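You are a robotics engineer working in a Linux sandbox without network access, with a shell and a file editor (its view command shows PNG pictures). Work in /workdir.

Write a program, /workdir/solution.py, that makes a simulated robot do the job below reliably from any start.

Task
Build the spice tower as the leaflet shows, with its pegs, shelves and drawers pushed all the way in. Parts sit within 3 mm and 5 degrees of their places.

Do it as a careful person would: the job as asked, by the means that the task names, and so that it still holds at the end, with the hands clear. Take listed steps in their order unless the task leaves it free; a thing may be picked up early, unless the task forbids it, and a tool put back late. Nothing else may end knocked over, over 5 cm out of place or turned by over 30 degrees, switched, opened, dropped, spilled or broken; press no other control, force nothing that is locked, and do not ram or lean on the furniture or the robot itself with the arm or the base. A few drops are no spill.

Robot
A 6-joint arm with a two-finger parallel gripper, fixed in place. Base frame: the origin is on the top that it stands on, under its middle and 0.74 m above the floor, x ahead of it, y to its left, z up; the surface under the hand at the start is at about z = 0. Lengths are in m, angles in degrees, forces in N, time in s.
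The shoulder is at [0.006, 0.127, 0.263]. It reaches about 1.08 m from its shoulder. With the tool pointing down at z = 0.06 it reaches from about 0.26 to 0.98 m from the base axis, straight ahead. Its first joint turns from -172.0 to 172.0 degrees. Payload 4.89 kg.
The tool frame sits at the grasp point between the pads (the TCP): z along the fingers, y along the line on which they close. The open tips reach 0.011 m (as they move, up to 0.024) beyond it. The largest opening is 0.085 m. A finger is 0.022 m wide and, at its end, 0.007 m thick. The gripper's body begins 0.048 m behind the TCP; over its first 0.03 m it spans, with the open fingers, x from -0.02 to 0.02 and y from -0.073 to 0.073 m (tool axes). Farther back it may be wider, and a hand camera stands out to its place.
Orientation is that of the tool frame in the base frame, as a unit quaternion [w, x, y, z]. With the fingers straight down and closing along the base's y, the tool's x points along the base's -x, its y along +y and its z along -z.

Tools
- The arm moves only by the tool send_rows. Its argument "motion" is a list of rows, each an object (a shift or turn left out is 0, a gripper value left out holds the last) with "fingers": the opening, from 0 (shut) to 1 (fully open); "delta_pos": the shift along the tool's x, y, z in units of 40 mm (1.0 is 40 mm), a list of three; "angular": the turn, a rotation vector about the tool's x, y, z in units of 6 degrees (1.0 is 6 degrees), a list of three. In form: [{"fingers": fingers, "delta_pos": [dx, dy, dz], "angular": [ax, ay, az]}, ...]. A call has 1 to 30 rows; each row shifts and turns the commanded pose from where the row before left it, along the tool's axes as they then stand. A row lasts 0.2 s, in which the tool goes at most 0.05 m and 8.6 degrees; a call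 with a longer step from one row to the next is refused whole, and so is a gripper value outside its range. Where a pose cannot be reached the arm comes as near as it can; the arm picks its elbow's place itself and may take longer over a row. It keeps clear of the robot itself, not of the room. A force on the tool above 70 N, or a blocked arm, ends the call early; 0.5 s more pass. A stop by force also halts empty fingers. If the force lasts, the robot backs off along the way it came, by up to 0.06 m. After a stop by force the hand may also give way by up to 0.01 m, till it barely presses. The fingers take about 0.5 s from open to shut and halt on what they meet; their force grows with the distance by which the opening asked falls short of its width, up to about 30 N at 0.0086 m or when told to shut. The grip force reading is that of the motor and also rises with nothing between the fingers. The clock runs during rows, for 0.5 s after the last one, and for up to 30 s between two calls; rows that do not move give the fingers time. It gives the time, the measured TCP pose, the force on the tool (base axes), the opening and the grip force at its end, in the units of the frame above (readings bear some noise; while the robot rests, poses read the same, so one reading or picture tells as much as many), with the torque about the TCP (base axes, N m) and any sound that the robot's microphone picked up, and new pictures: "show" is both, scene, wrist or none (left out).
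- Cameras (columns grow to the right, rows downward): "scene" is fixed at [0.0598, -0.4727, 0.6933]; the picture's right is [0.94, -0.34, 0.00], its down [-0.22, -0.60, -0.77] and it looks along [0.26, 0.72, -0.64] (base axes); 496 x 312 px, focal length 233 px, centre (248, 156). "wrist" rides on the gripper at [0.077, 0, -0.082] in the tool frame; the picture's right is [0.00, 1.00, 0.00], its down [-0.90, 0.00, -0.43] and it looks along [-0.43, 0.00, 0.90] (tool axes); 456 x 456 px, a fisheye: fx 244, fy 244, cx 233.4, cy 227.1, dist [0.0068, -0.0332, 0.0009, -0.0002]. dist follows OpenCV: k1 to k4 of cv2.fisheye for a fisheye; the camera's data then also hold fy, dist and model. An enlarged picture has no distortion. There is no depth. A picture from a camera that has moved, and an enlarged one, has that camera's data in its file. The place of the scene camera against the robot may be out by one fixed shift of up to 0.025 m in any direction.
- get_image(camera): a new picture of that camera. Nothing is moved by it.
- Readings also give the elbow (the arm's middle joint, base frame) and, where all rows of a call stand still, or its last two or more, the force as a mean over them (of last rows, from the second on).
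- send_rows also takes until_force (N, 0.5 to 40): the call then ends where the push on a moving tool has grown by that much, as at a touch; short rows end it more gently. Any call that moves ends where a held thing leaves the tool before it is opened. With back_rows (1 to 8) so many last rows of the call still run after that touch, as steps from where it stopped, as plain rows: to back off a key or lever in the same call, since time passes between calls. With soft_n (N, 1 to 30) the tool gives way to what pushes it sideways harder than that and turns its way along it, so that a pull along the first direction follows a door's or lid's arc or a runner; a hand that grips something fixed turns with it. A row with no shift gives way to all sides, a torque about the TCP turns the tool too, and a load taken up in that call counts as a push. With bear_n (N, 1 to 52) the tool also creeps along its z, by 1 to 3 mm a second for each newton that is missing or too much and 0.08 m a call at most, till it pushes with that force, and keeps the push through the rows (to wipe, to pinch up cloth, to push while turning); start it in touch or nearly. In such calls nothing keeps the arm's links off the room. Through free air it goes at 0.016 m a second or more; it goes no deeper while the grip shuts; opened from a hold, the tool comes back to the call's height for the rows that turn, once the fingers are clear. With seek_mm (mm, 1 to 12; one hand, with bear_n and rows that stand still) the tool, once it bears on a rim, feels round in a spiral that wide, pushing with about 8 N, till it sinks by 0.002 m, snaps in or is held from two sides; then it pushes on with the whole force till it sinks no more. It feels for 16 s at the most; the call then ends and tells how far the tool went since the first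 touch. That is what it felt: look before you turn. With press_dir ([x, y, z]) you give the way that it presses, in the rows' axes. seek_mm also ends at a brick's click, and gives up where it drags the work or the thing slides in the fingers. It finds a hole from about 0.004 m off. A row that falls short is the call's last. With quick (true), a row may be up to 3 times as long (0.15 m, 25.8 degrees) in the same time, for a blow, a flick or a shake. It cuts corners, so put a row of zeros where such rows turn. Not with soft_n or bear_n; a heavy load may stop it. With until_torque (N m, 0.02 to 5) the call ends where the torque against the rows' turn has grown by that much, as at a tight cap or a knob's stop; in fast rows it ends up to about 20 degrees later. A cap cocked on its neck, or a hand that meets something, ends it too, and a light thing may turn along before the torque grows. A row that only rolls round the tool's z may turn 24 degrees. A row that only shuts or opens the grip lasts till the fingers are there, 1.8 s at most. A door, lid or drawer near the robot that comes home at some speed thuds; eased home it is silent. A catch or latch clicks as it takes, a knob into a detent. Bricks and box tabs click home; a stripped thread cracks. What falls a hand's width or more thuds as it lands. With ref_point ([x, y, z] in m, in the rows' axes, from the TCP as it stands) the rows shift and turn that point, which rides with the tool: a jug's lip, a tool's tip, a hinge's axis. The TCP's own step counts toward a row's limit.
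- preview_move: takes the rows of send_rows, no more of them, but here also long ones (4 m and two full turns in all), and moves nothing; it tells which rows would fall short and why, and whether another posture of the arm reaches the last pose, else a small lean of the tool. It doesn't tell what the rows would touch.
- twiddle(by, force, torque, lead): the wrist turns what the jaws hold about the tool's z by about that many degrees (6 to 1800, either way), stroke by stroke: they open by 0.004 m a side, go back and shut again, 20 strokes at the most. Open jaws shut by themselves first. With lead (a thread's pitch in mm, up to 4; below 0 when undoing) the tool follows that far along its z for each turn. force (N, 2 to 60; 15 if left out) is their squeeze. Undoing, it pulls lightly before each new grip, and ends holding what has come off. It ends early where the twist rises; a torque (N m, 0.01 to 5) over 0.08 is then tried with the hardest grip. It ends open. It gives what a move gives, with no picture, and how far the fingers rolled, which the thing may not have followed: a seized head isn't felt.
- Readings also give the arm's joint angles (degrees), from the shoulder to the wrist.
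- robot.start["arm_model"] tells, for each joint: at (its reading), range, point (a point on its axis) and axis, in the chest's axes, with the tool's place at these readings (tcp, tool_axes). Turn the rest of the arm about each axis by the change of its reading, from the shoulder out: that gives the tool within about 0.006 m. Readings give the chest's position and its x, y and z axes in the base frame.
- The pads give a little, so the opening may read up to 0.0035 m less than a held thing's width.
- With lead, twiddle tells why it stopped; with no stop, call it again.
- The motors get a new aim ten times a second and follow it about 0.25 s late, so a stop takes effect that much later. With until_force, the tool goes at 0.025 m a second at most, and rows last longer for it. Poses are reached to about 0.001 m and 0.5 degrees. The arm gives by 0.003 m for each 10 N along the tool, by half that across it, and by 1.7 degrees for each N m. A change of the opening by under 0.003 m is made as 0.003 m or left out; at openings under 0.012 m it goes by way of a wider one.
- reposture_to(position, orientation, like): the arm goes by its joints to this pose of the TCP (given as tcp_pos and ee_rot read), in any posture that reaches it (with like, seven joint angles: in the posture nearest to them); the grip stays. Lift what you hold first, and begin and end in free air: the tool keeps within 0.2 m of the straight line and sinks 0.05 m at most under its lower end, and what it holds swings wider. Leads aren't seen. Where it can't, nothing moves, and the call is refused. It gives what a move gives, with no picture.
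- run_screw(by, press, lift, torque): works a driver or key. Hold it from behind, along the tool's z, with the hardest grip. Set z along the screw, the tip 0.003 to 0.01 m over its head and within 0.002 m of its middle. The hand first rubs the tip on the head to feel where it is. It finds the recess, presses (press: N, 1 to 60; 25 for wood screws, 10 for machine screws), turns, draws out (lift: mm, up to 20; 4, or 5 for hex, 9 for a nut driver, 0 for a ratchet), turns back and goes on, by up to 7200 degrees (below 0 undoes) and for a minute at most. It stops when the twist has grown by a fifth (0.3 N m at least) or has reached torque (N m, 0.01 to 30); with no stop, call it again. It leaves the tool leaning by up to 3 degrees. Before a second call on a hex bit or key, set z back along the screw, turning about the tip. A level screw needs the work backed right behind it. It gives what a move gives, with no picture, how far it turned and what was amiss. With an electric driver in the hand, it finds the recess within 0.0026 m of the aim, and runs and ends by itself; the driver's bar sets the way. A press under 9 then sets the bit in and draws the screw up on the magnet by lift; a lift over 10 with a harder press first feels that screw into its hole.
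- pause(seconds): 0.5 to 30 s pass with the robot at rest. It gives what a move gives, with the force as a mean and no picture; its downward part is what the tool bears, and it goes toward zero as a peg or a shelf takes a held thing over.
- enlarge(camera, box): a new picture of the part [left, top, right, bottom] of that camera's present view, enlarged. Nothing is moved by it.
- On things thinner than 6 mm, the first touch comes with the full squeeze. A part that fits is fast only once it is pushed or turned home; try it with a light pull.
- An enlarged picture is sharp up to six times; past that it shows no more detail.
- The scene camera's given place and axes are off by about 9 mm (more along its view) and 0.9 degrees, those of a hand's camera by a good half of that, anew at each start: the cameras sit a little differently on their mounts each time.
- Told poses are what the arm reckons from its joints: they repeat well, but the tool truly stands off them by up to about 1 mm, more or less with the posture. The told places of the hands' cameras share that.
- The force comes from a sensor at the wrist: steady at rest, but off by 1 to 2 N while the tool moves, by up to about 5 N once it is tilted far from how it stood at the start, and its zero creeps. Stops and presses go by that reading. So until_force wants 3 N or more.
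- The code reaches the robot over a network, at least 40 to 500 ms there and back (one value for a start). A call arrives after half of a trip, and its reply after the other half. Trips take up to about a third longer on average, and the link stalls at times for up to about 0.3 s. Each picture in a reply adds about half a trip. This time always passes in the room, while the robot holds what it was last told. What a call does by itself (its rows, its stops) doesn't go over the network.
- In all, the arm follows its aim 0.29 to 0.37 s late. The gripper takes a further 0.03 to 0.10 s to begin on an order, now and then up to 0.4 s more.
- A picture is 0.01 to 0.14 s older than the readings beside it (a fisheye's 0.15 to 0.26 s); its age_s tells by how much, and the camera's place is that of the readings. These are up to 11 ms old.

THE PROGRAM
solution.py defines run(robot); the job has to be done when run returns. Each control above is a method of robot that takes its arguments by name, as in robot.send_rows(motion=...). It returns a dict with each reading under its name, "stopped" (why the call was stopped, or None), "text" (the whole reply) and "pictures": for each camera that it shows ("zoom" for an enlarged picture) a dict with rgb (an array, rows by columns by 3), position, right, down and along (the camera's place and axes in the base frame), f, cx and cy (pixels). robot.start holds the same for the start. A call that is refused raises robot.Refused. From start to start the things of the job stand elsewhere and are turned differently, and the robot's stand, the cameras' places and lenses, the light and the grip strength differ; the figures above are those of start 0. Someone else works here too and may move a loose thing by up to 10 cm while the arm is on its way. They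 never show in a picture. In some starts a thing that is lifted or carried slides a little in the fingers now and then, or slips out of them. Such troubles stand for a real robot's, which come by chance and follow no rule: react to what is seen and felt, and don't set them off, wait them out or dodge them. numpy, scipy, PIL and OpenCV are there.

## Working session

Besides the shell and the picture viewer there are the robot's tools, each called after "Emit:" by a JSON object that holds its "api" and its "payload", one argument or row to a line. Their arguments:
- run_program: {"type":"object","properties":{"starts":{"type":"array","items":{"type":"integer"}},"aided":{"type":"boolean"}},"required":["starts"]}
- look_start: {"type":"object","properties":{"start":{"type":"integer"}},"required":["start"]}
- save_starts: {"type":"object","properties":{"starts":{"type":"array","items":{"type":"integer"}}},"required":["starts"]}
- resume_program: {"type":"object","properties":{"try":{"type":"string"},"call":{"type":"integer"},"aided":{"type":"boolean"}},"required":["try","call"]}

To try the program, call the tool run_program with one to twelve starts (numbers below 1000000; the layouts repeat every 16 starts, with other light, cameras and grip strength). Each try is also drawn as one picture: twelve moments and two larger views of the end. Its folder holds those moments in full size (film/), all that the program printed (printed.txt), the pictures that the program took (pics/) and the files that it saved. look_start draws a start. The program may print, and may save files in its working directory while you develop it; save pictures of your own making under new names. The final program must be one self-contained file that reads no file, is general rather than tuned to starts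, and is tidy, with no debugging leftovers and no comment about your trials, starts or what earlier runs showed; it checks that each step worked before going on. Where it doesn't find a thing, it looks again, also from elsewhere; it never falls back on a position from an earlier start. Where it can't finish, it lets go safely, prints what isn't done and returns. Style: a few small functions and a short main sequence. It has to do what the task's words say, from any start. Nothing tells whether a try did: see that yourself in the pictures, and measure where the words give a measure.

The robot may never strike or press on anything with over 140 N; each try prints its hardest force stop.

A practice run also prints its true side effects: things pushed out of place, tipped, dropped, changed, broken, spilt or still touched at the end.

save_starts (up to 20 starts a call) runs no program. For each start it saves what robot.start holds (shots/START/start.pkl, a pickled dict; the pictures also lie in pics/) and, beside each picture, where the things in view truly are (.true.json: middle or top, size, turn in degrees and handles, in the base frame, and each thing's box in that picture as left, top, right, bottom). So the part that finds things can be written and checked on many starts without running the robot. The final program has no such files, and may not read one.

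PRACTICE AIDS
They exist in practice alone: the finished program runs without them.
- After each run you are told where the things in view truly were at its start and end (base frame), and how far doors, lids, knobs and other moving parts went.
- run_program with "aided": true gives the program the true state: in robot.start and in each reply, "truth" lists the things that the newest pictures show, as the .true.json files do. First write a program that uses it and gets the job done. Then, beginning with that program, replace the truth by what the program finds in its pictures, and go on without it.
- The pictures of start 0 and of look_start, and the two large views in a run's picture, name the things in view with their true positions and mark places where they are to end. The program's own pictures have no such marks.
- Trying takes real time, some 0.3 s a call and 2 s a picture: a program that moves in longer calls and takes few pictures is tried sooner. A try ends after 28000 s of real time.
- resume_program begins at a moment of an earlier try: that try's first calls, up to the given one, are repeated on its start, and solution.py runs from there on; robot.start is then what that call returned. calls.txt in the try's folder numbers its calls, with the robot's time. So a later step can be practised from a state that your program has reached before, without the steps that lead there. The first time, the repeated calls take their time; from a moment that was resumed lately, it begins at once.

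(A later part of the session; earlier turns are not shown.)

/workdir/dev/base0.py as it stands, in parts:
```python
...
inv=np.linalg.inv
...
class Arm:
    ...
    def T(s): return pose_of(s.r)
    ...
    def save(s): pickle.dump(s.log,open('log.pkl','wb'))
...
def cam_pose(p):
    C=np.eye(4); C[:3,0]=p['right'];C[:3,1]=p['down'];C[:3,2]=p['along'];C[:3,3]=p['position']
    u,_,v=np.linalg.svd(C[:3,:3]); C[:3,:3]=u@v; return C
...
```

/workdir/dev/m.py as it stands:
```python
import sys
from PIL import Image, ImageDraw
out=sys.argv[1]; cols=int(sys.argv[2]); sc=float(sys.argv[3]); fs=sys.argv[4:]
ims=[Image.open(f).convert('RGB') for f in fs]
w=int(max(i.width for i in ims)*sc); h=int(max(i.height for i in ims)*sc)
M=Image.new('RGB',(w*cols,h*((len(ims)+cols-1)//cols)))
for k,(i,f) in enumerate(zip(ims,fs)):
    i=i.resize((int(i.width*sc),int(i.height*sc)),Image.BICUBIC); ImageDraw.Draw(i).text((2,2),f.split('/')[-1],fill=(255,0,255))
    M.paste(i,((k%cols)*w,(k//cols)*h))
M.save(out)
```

View /workdir/view/a.png

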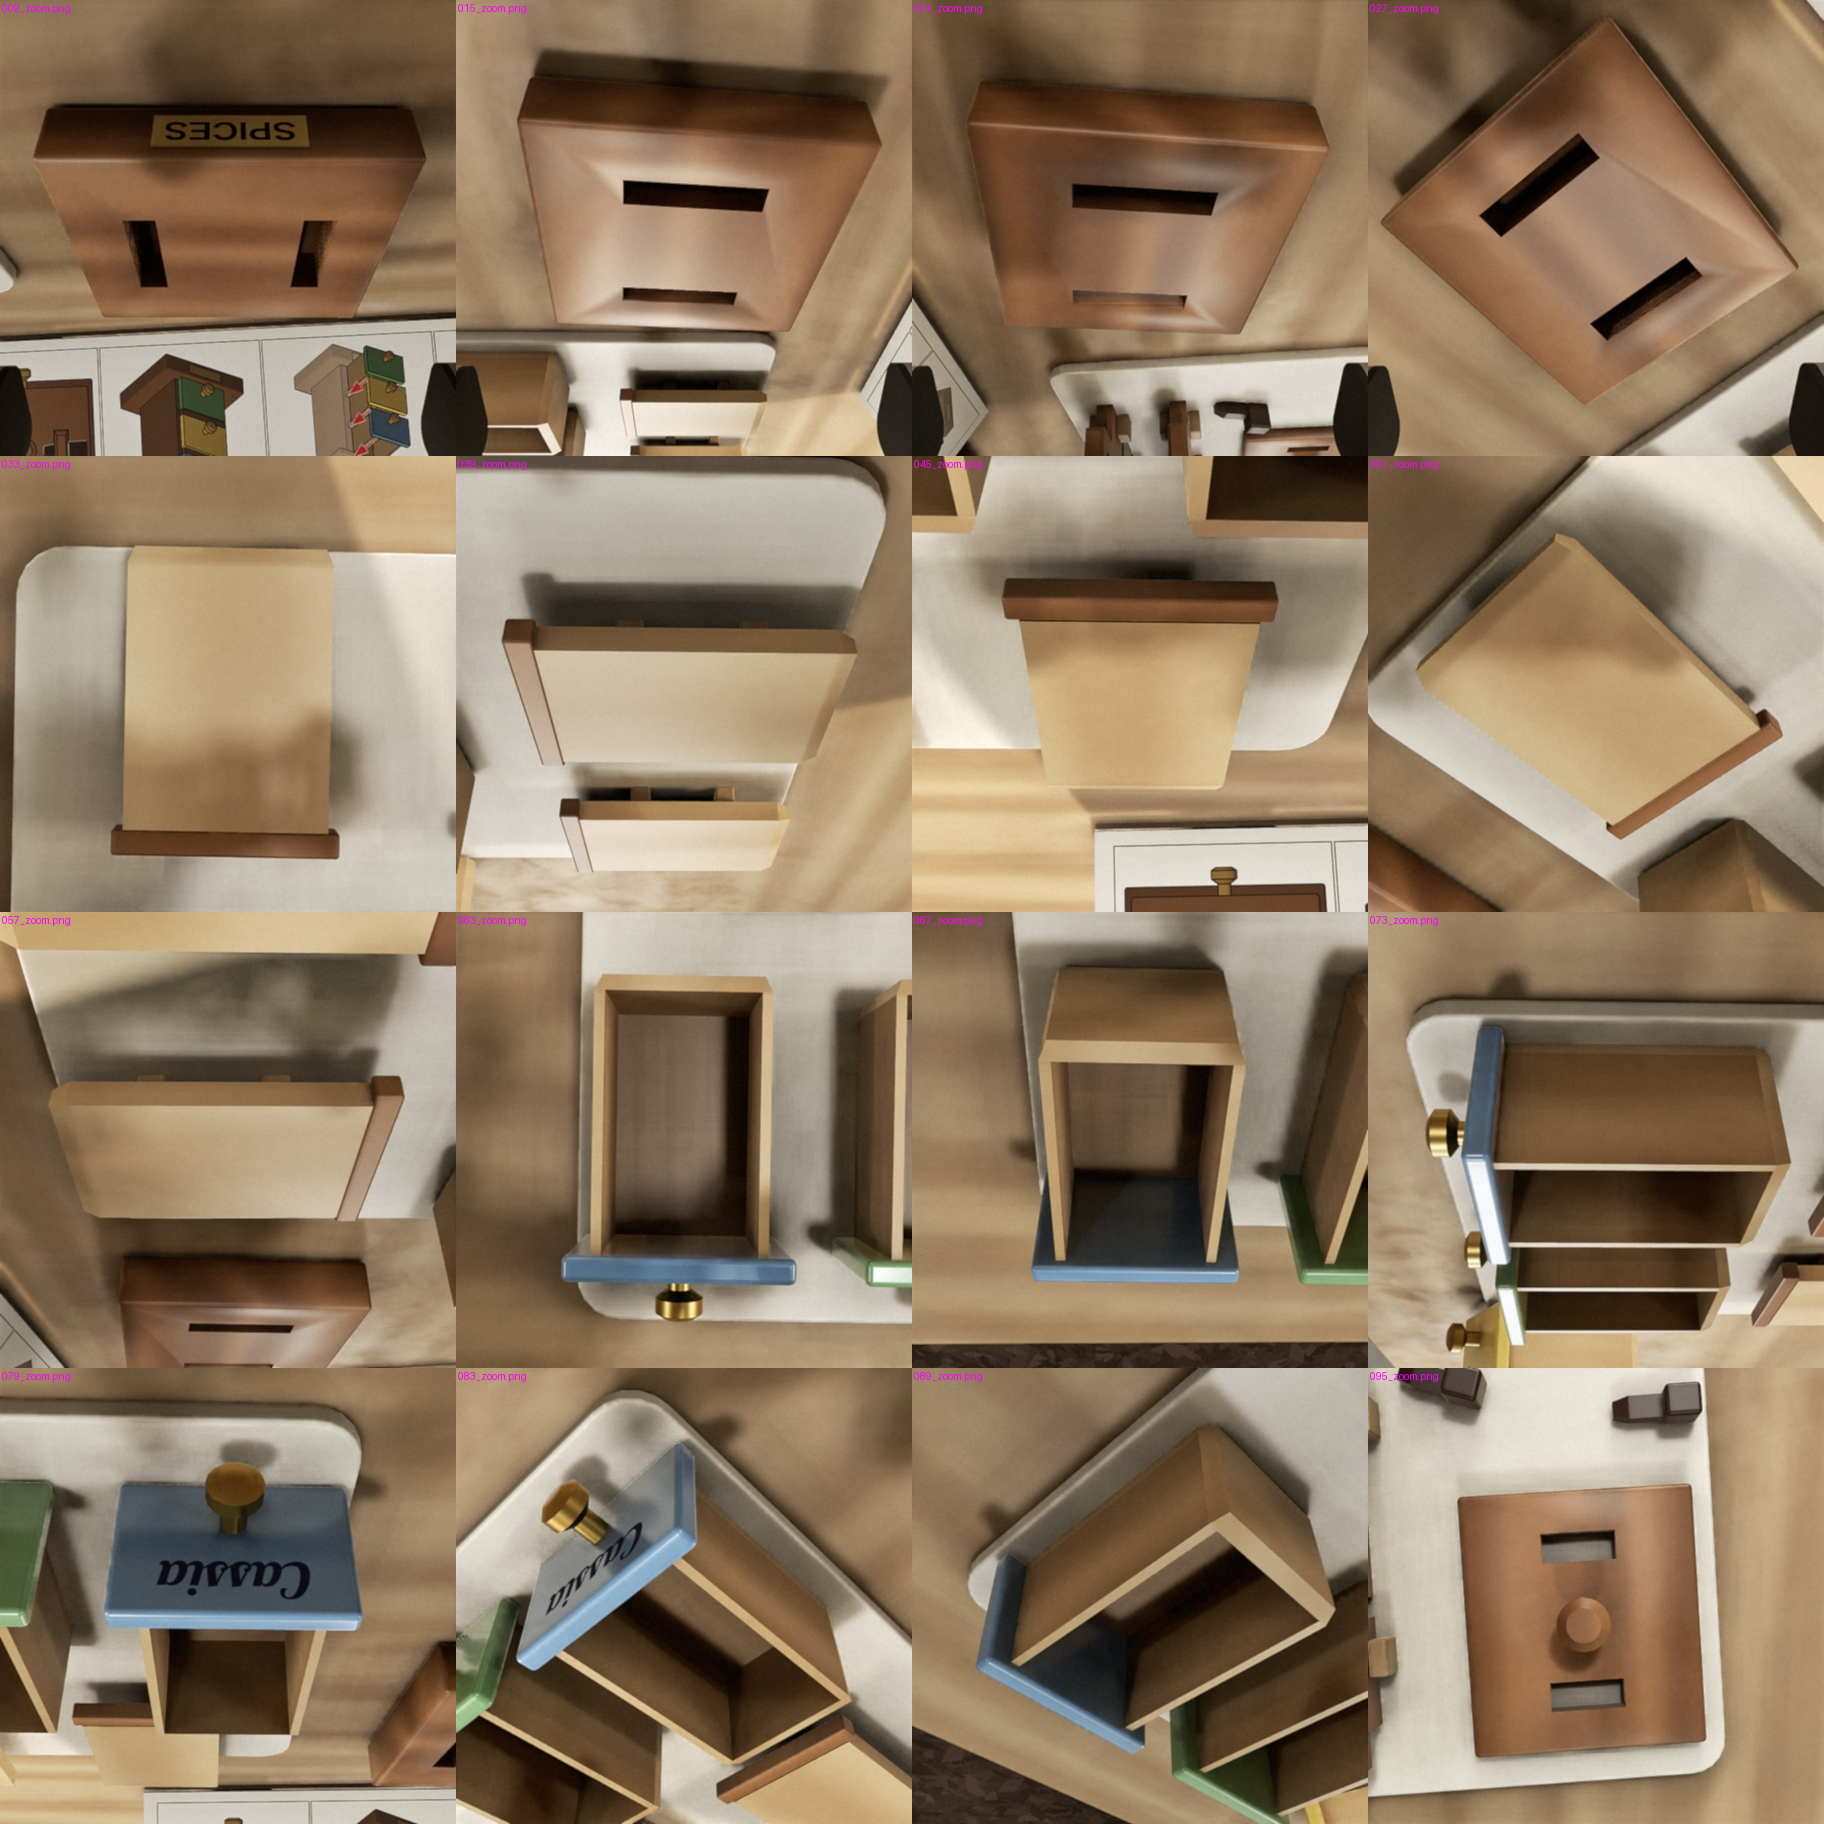

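View /workdir/view/b.png

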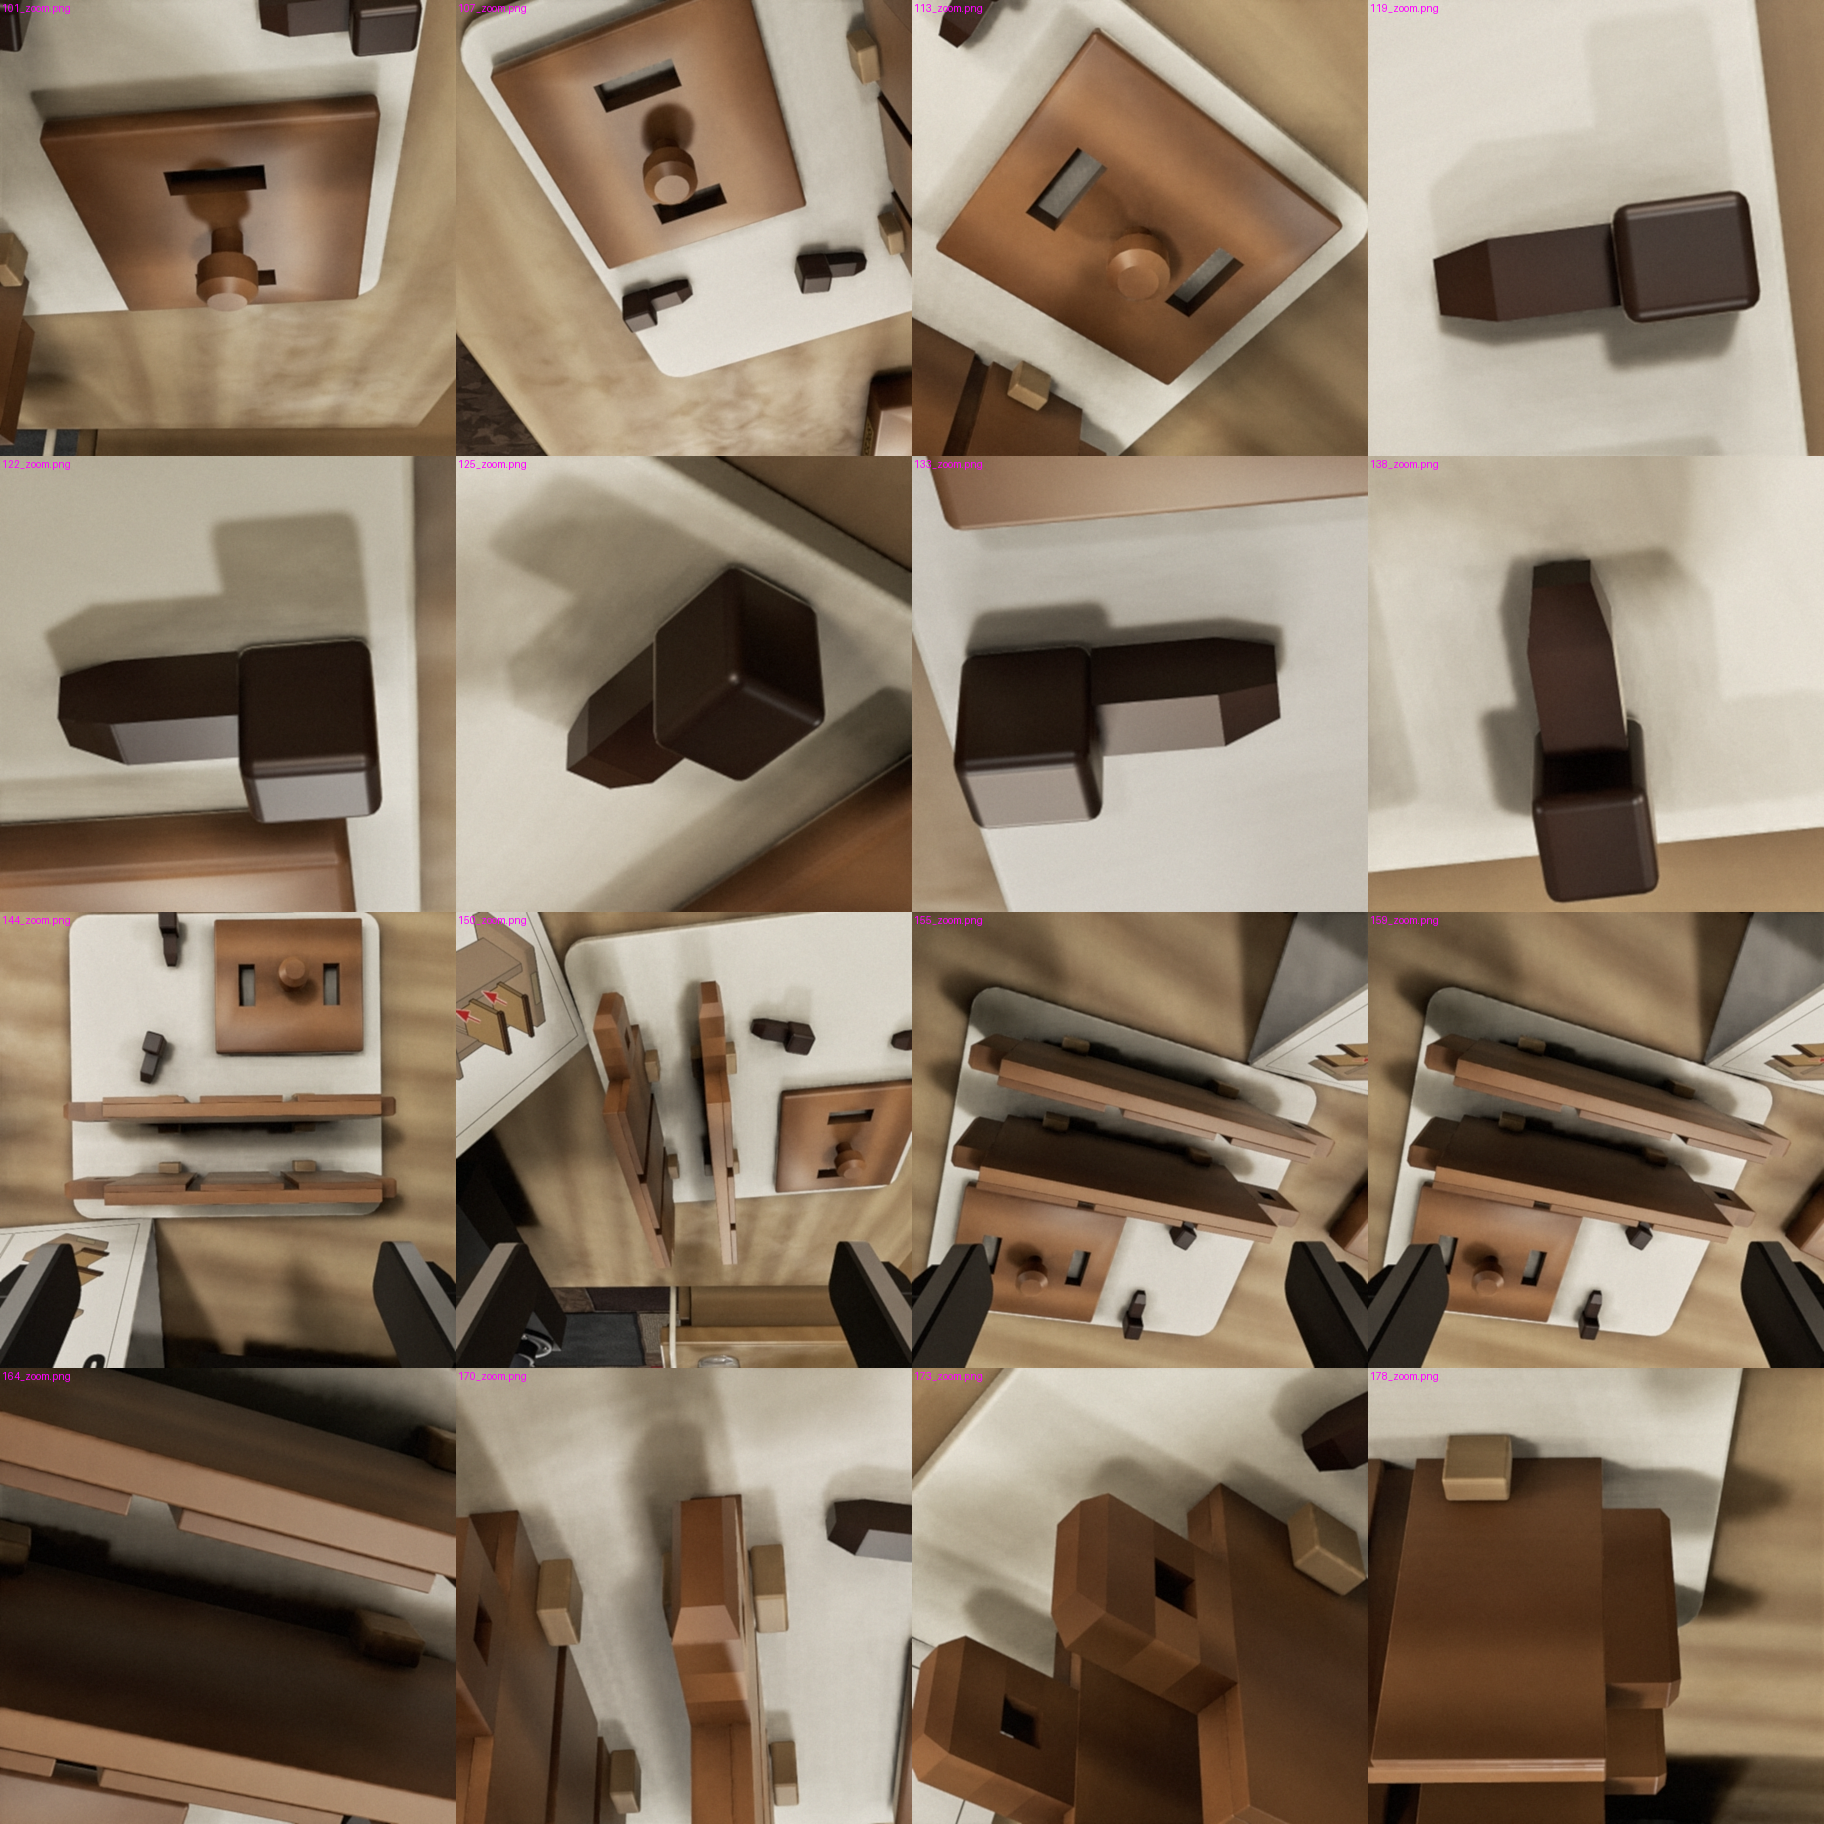

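View /workdir/view/c.png

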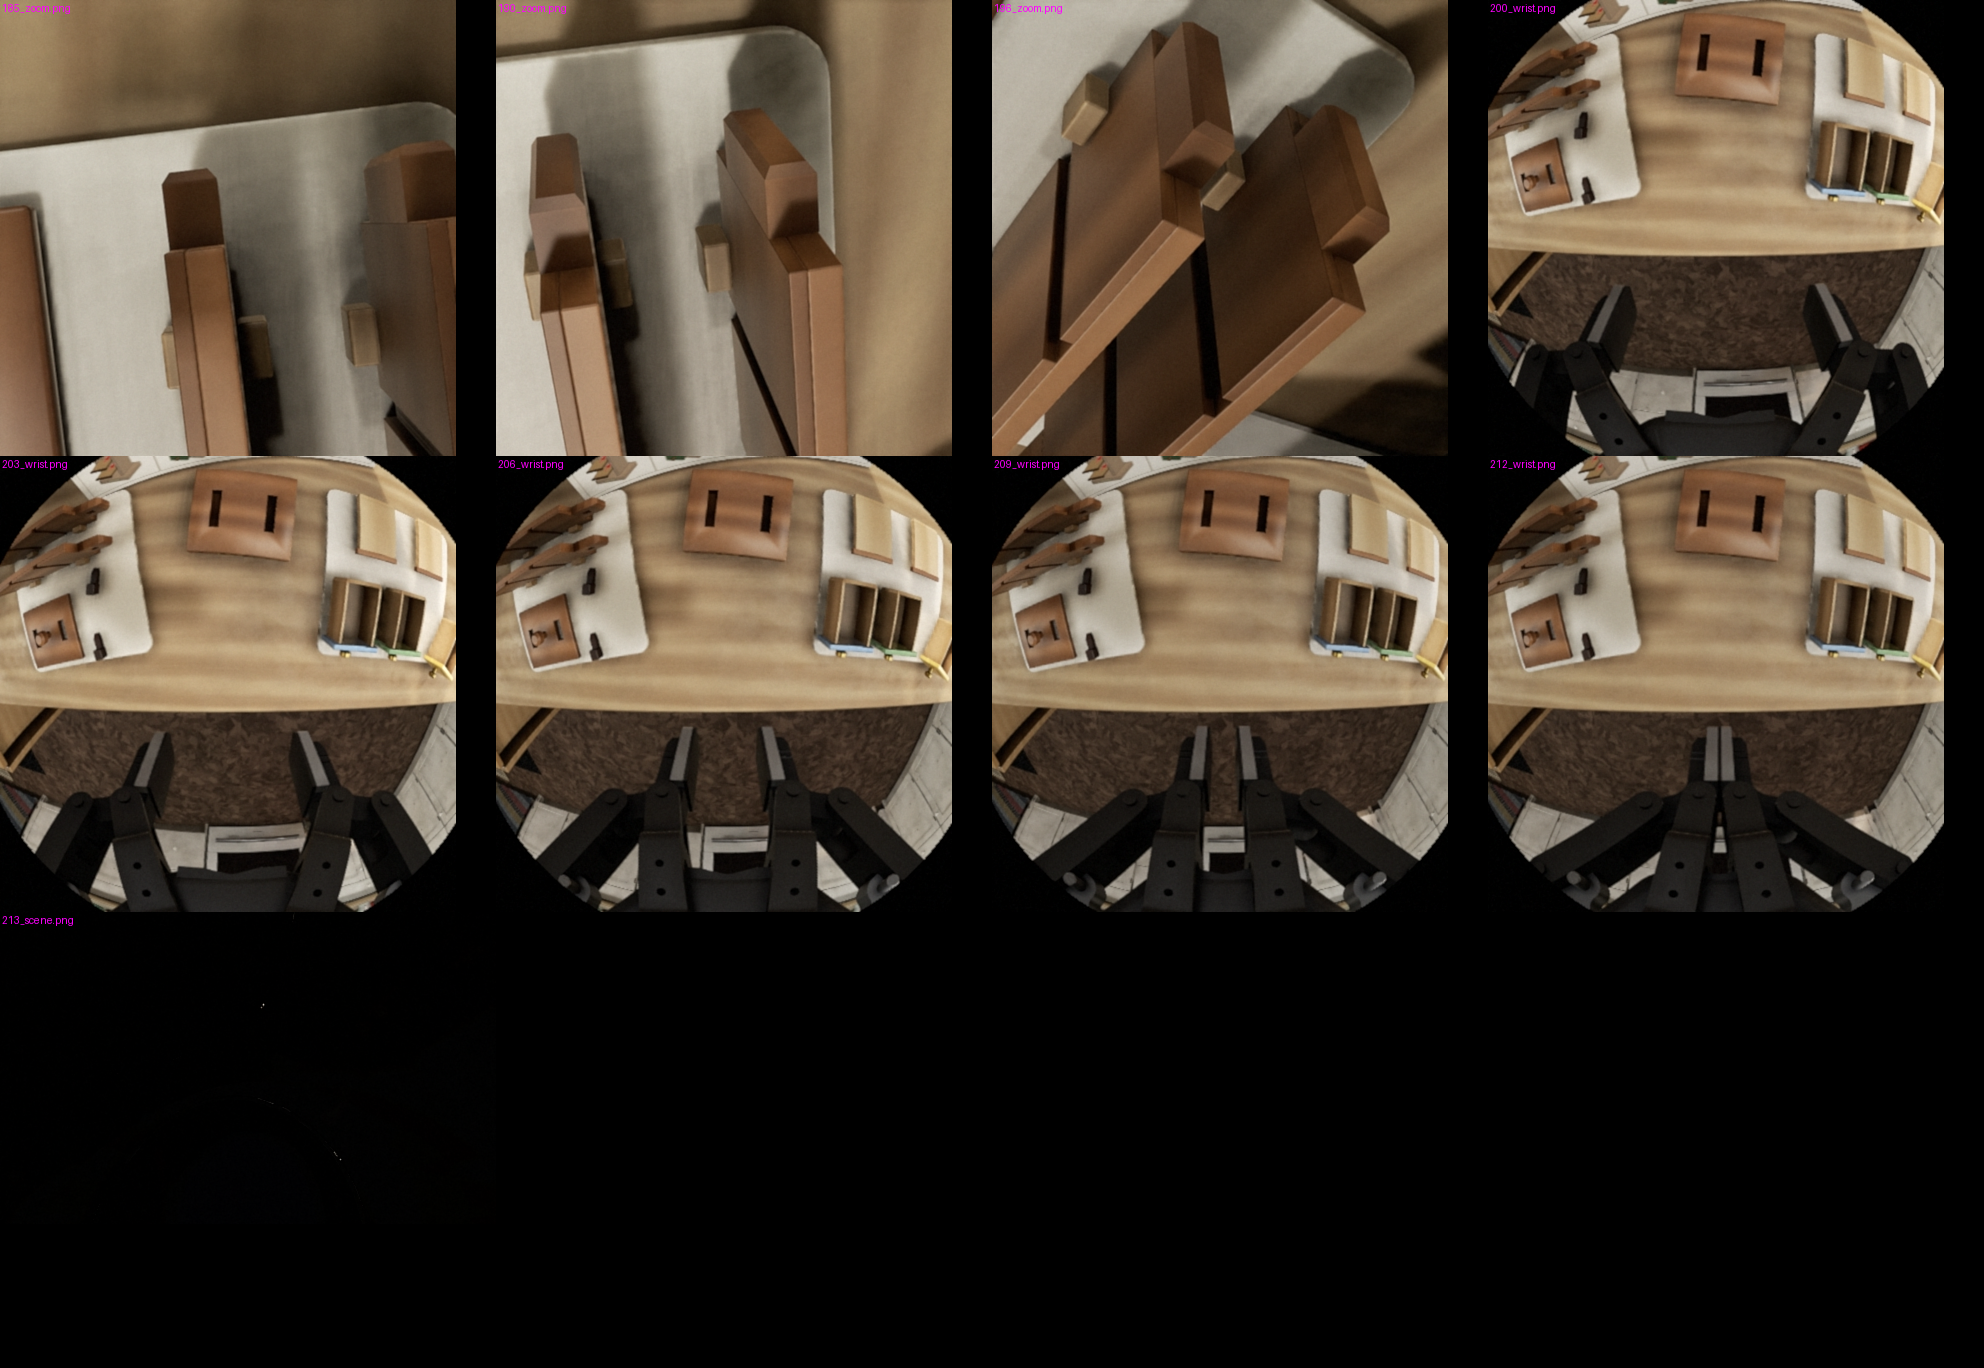

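```bash
cd /workdir
cat > dev/geo.py <<'E'
import itertools
import cv2
import numpy as np
from numpy.linalg import inv, norm
from scipy.spatial import ConvexHull
from scipy.spatial.transform import Rotation
np.set_printoptions(precision=2,suppress=True,linewidth=170)

def shift(x=0.0, y=0.0, z=0.0):
    pose = np.eye(4); pose[:3, 3] = x, y, z
    return pose
def step(vector):
    pose = shift(*vector[:3])
    pose[:3, :3] = cv2.Rodrigues(np.radians(np.array(vector[3:], float)))[0]
    return pose
def turn(x=0.0, y=0.0, z=0.0):
    return step([0, 0, 0, x, y, z])
def between(a, b):
    d = inv(a) @ b
    return np.r_[d[:3, 3], Rotation.from_matrix(d[:3, :3]).as_rotvec(degrees=True)]
def apply(pose, points):
    return np.asarray(points, float) @ pose[:3, :3].T + pose[:3, 3]
def box(*spans):
    return np.array(list(itertools.product(*[s if isinstance(s,(tuple,list)) else (-s, s) for s in spans])), float)
def hull(*parts): return np.vstack(parts)
def drum(r, z, n=16, r2=None):
    a = np.arange(n)*2*np.pi/n
    return np.vstack([np.c_[q*np.cos(a), q*np.sin(a), np.full(n,h)] for q,h in zip((r, r2 or r), z)])

class Shape:
    def __init__(self, pieces, spacing=3.0):
        self.pieces = pieces
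        self.planes = [np.unique(ConvexHull(p).equations.round(6), axis=0) for p in pieces]
        ids=[]
        off=np.cumsum([0]+[len(p) for p in pieces]); self.V=np.vstack(pieces)
        for k,p in enumerate(pieces):
            h = ConvexHull(p)
            for i,(tri,nb) in enumerate(zip(h.simplices,h.neighbors)):
                for m,j in enumerate(nb):
                    if j>i and h.equations[i,:3]@h.equations[j,:3]<0.9999:
                        a,b=np.delete(tri,m); n=max(1,int(round(norm(p[a]-p[b])/spacing)))
                        ids+=[(off[k]+a,off[k]+b,(t+.5)/n) for t in range(n)]
        ids=np.array(ids); a,b,t=ids[:,0].astype(int),ids[:,1].astype(int),ids[:,2:]
        P=self.V[a]*(1-t)+self.V[b]*t; D=self.V[b]-self.V[a]; D/=norm(D,axis=1)[:,None]
        u=np.cross(D,[0.27,0.53,0.8]); u/=norm(u,axis=1)[:,None]; v=np.cross(D,u)
        ang=np.arange(36)*np.pi/18+.01
        ring=P[:,None]+0.1*(np.cos(ang)[:,None]*u[:,None]+np.sin(ang)[:,None]*v[:,None])
        fill=np.any([(ring@q[:,:3].T+q[:,3]<1e-4).all(-1) for q in self.planes],axis=0).mean(1)
        keep=(abs(fill-.5)>.07)&(fill<.95)
        _,first=np.unique(P.round(1),axis=0,return_index=True); keep&=np.isin(np.arange(len(P)),first)
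        self.a,self.b,self.t=a[keep],b[keep],t[keep]
        self.points,self.ways=P[keep],D[keep]
    def hides(self, points, eye, margin=0.1):
        hidden=np.zeros(len(points),bool)
        for q in self.planes:
            a=points@q[:,:3].T+q[:,3]+margin; d=(eye-points)@q[:,:3].T
            t=-a/np.where(abs(d)<1e-9,1e-9,d)
            hidden|=np.where(d<0,t,0).max(1).clip(0)<np.where(d>=0,t,1).min(1).clip(max=1)
        return hidden

class Pic:
    def __init__(self, d, mount=np.eye(4)):
        self.rgb=d['rgb']; self.f=d['f']; self.c=np.array([d['cx'],d['cy']]); self.dist=d.get('dist')
        C=shift(*(1000*np.array(d['position'])))
        C[:3,:3]=Rotation.from_matrix(np.c_[d['right'],d['down'],d['along']]).as_matrix()
        self.told=C; self.pose=C@mount
        self.img=cv2.GaussianBlur(np.log(self.rgb.astype(np.float32)+25),(0,0),0.7)
    def pixel(self, points, pose=None):
        p=apply(inv(self.pose if pose is None else pose),points)
        if self.dist is None: return self.c+self.f*p[...,:2]/np.maximum(p[...,2:],1e-3)
        r=norm(p[...,:2],axis=-1,keepdims=True)+1e-9; th=np.arctan2(r,p[...,2:])
        return self.c+self.f*p[...,:2]/r*th*np.polyval([*self.dist[::-1],1],th*th)
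    def sample(self, uv, img=None):
        uv=(uv-0.5).astype(np.float32)
        return cv2.remap(self.img if img is None else img,uv[...,0],uv[...,1],cv2.INTER_LINEAR,borderMode=cv2.BORDER_REPLICATE)
    def inside(self, uv, m=4):
        return ((uv>m)&(uv<np.array(self.rgb.shape[1::-1])-m)).all(-1)

def match(pic, uv, n, reach):
    k=np.arange(-int(reach)-2,int(reach)+3); tang=n[:,::-1]*[1,-1]
    prof=sum(pic.sample(uv[:,None]+k[:,None]*n[:,None]+s*tang[:,None]) for s in (-2,0,2))/3
    g=norm(prof[:,2:]-prof[:,:-2],axis=-1); k=k[2:-2]
    mid=g[:,1:-1]; peak=(mid>=g[:,2:])&(mid>=g[:,:-2])
    sc=peak*mid/(mid+0.15)*np.exp(-.5*(k/(reach*.6))**2)
    j=sc.argmax(1); i=np.arange(len(uv)); a,b,c=g[i,j],g[i,j+1],g[i,j+2]
    return k[j]+(0.5*(a-c)/np.minimum(a-2*b+c,-1e-6)).clip(-.5,.5), (b*b/(b*b+0.06**2))*(sc[i,j]>0)

def edges(pic, shape, pose):
    P=apply(pose,shape.points); uv=pic.pixel(P)
    t=pic.pixel(apply(pose,shape.points+shape.ways))-uv
    ok=pic.inside(uv)&~shape.hides(shape.points,apply(inv(pose),pic.pose[:3,3]))
    t/=norm(t,axis=1)[:,None]+1e-9
    return np.flatnonzero(ok),uv[ok],(t[:,::-1]*[1,-1])[ok]

def overlay(pic, items, sc=2):
    im=cv2.resize(pic.rgb,None,fx=sc,fy=sc,interpolation=cv2.INTER_CUBIC)
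    im=(255*(im/255)**0.7).astype(np.uint8)
    for shape,pose in items:
        i,uv,n=edges(pic,shape,pose)
        for p in uv: cv2.circle(im,tuple((p*sc).astype(int)),1,(0,255,255),-1)
    return im
def tile(ims,cols,path):
    h=max(i.shape[0] for i in ims); w=max(i.shape[1] for i in ims)
    M=np.zeros((h*((len(ims)+cols-1)//cols),w*cols,3),np.uint8)
    for k,i in enumerate(ims): M[k//cols*h:k//cols*h+i.shape[0],k%cols*w:k%cols*w+i.shape[1]]=i
    cv2.imwrite(path,M[...,::-1])
E
cat > dev/measure.py <<'E'
import sys,pickle; sys.path.insert(0,'/workdir/dev')
from geo import *
def base(p):
    X,Y,H,s0,s1,sy=[p[k] for k in 'X Y H s0 s1 sy'.split()]
    return [box(X,(-Y,-sy),(0,H)),box(X,(sy,Y),(0,H)),box(s0,sy,(0,H)),box((s1,X),sy,(0,H)),box((-X,-s1),sy,(0,H)),box(s1,sy,(0,5))]
def top(p):
    X,Y,H,s0,s1,sy=[p[k] for k in 'X Y H s0 s1 sy'.split()]
    return [box(X,(-Y,-sy),(0,H)),box(X,(sy,Y),(0,H)),box(s0,sy,(0,H)),box((s1,X),sy,(0,H)),box((-X,-s1),sy,(0,H)),
      drum(p['r0'],(H,p['k0'])),drum(p['r0'],(p['k0'],p['k1']),r2=p['r1']),drum(p['r1'],(p['k1'],p['k2'])),drum(p['r1'],(p['k2'],38),r2=p['r2'])]
def shelf(p):
    g=p.get
    return [box(g('X'),(-46,g('l')),g('h')),box(g('x'),(g('l'),g('c')),(g('z0'),g('z1'))),hull(box(g('x'),(g('c'),),(g('z0'),g('z1'))),box(g('x2'),(g('e'),),(g('z2'),g('z3'))))]
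def drawer(p):
    g=p.get; x,xi,f,c,h,b=g('x'),g('xi'),g('f'),g('c'),g('h'),g('b')
    K=lambda *a,**k: apply(shift(0,0,g('kz'))@turn(x=-90),drum(*a,**k))
    return [box(g('X'),(g('f0'),f),(0,g('H'))),box((xi,x),(f,c),(b,h)),box((-x,-xi),(f,c),(b,h)),box(xi,(f,c),(b,4)),
       hull(box(x,(c,),(b,h)),box(g('x2'),(g('e'),),(g('z2'),g('z3')))),K(g('r0'),(g('k1'),g('f0'))),K(g('r1'),(-54,g('k1')))]
def peg(p):
    g=p.get
    return [box((g('h0'),g('h1')),g('w'),(0,g('H'))),box((g('h1'),g('c')),g('y'),(g('z0'),g('z1'))),hull(box((g('c'),),g('y'),(g('z0'),g('z1'))),box((19,),g('y2'),(g('z2'),g('z3'))))]
def side(p):
    g=p.get; W,L,t=43,g('L'),6; gx=g('gx'); a,b,w=g('g1'),g('g2'),g('gw')
    ty,hy,h0,h1,c=g('ty'),g('hy'),g('h0'),g('h1'),g('c')
    return [box((-t,gx),W,(0,L)),box((gx,t),W,(0,a-w)),box((gx,t),W,(a+w,b-w)),box((gx,t),W,(b+w,L)),
      box(t,g('by'),(g('bc'),0)),hull(box(t,g('by'),(g('bc'),)),box(g('bx2'),g('by2'),(g('b'),))),
      box(t,ty,(L,h0)),box(t,(hy,ty),(h0,h1)),box(t,(-ty,-hy),(h0,h1)),box(t,ty,(h1,c)),hull(box(t,ty,(c,)),box(g('tx2'),g('ty2'),(g('e'),)))]
M={'base':(base,dict(X=62,Y=58,H=26,s0=27,s1=39.5,sy=25.5),[shift(415,-340,0)@turn(z=-5)]),
 'top':(top,dict(X=58,Y=52,H=8,s0=26.5,s1=39.5,sy=17,r0=6,r1=11,r2=7,k0=22,k1=26,k2=34),[shift(111,-481,8)@turn(z=6)]),
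 'shelf':(shelf,dict(X=34,l=-40,h=4,x=30.5,c=42,z0=-3,z1=3,x2=29,e=46,z2=-1.5,z3=1.5),[shift(596,-336,24)@turn(z=-1)]),
 'drawer':(drawer,dict(X=34,f0=-37,f=-31,H=48,x=26.5,xi=23.5,c=50,h=46,b=0.1,x2=24.5,e=54,z2=2,z3=44,kz=16,r0=3.5,r1=7.5,k1=-47),[shift(560,-471,8)@turn(z=-1)]),
 'peg':(peg,dict(h0=-19,h1=-5,w=7,H=18,c=12,y=5,z0=0.1,z1=10,y2=3.3,z2=1.5,z3=7),[shift(207,-508,8)@turn(z=97)]),
 'side':(side,dict(L=164,gx=2,g1=53,g2=110,gw=4.5,ty=16,hy=5.5,h0=172,h1=183,c=193,tx2=4,ty2=13,e=199,by=25,bc=-14,bx2=4,by2=23,b=-18),
    [shift(x,y,51)@turn(z=6)@turn(y=90)@turn(z=-90)@shift(0,0,-90.5) for x,y in ((143,-324),(149,-376))])}
def load(*runs):
    out=[]
    for r in runs: out+=pickle.load(open(f'/workdir/runs/{r}/log.pkl','rb'))
    return out
def solve(name,pics,dims,poses,E,freeE,freeD,reaches,vs=(0.6,0.1),ps=(3,3,.05,.01,.01,3),dsig=1.5):
    fn=M[name][0]; keys=list(dims); nD=len(keys); nV=len(pics); nP=len(poses)
    x=np.zeros(6+nD+6*nP+6*nV)
    sig=np.r_[np.array([5,5,5,.6,.6,.6])*(1 if freeE else 1e-4),[dsig if (freeD is True or k in freeD) else 1e-4 for k in keys],np.tile(ps,nP),np.tile([vs[0]]*3+[vs[1]]*3,nV)]
    def un(x):
        d={k:dims[k]+x[6+i] for i,k in enumerate(keys)}
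        return E@step(x[:6]),d,[P@step(x[6+nD+6*i:][:6]) for i,P in enumerate(poses)],[step(x[6+nD+6*nP+6*i:][:6]) for i in range(nV)]
    for reach in reaches:
        e,d,Ps,Vs=un(x); S=Shape(fn(d),spacing=1 if name=='peg' else 2); obs=[]
        for j,(pic,V) in enumerate(zip(pics,Vs)):
            pic.pose=pic.told@e@V
            for k,P in enumerate(Ps):
                i,uv,n=edges(pic,S,P)
                for k2,P2 in enumerate(Ps):
                    if k2!=k and len(i):
                        ok=~S.hides(apply(inv(P2)@P,S.points[i]),apply(inv(P2),pic.pose[:3,3])); i,uv,n=i[ok],uv[ok],n[ok]
                if not len(i): continue
                scale=pic.f/norm(P[:3,3]-pic.pose[:3,3])
                off,w=match(pic,uv,n,max(2,reach*scale)); obs.append((j,k,i,uv+off[:,None]*n,n,w,scale))
        def res(x):
            e,d,Ps,Vs=un(x); V=np.vstack(fn(d)); pts=V[S.a]*(1-S.t)+V[S.b]*S.t
            return np.concatenate([((pics[j].pixel(apply(Ps[k],pts[i]),pics[j].told@e@Vs[j])-uv)*n).sum(1)/s for j,k,i,uv,n,w,s in obs])
        r=res(x); J=np.array([(res(x+0.01*np.eye(len(x))[i])-r)/0.01 for i in range(len(x))]).T
        w0=np.concatenate([o[5] for o in obs]); dx=np.zeros(len(x))
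        for it in range(5):
            w=w0/(1+((r+J@dx)/(reach*.3))**2)/(max(reach,1))**2
            H=J.T@(J*w[:,None])+np.diag(sig**-2.); dx=-np.linalg.solve(H,J.T@(w*r)+x/sig**2)
        x+=dx
    e,d,Ps,Vs=un(x); print(name,'median res',np.median(abs(r)).round(3),'E',between(np.eye(4),e)); sd=np.sqrt(np.diag(inv(H)))
    print(' '.join(f'{k}={v:.2f}({sd[6+i]:.1f})' for i,(k,v) in enumerate(d.items()))); print([between(a,b) for a,b in zip(poses,Ps)])
    for pic,V in zip(pics,Vs): pic.pose=pic.told@e@V
    print('views',np.array([between(np.eye(4),V) for V in Vs]).std(0))
    return e,d,Ps
if __name__=='__main__':
    L=load('005_start5','006_start5')
    pics=[Pic(e['pic']) for e in L if e['tag']=='base' and 'dist' not in e['pic']]
    E,d,Ps=solve('base',pics,M['base'][1],M['base'][2],np.eye(4),True,(),[8,8,6,5,4,3,2])
    E,d,Ps=solve('base',pics,d,Ps,E,True,True,[2,2,1.5,1,1,1])
    np.save('/workdir/dev/E5.npy',E)
    S=Shape(base(d)); tile([overlay(p,[(S,Ps[0])],1.3) for p in pics[4:]],3,'/workdir/view/a.png')
E
python3 dev/measure.py
```

```text
base median res 0.314 E [-0.36 -6.07  1.49 -0.44  0.44  0.2 ]
X=62.00(0.0) Y=58.00(0.0) H=26.00(0.0) s0=27.00(0.0) s1=39.50(0.0) sy=25.50(0.0)
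[array([-0.72,  0.87, -0.  , -0.  ,  0.  , -0.21])]
views [0.12 0.17 0.23 0.02 0.01 0.01]
base median res 0.204 E [-0.61 -5.86  2.04 -0.31  0.5   0.33]
X=62.03(0.5) Y=58.17(0.4) H=25.10(0.2) s0=27.41(0.2) s1=38.66(0.3) sy=25.67(0.2)
[array([-0.02,  0.08,  0.  , -0.  ,  0.  , -0.07])]
views [0.18 0.15 0.36 0.02 0.01 0.02]
```

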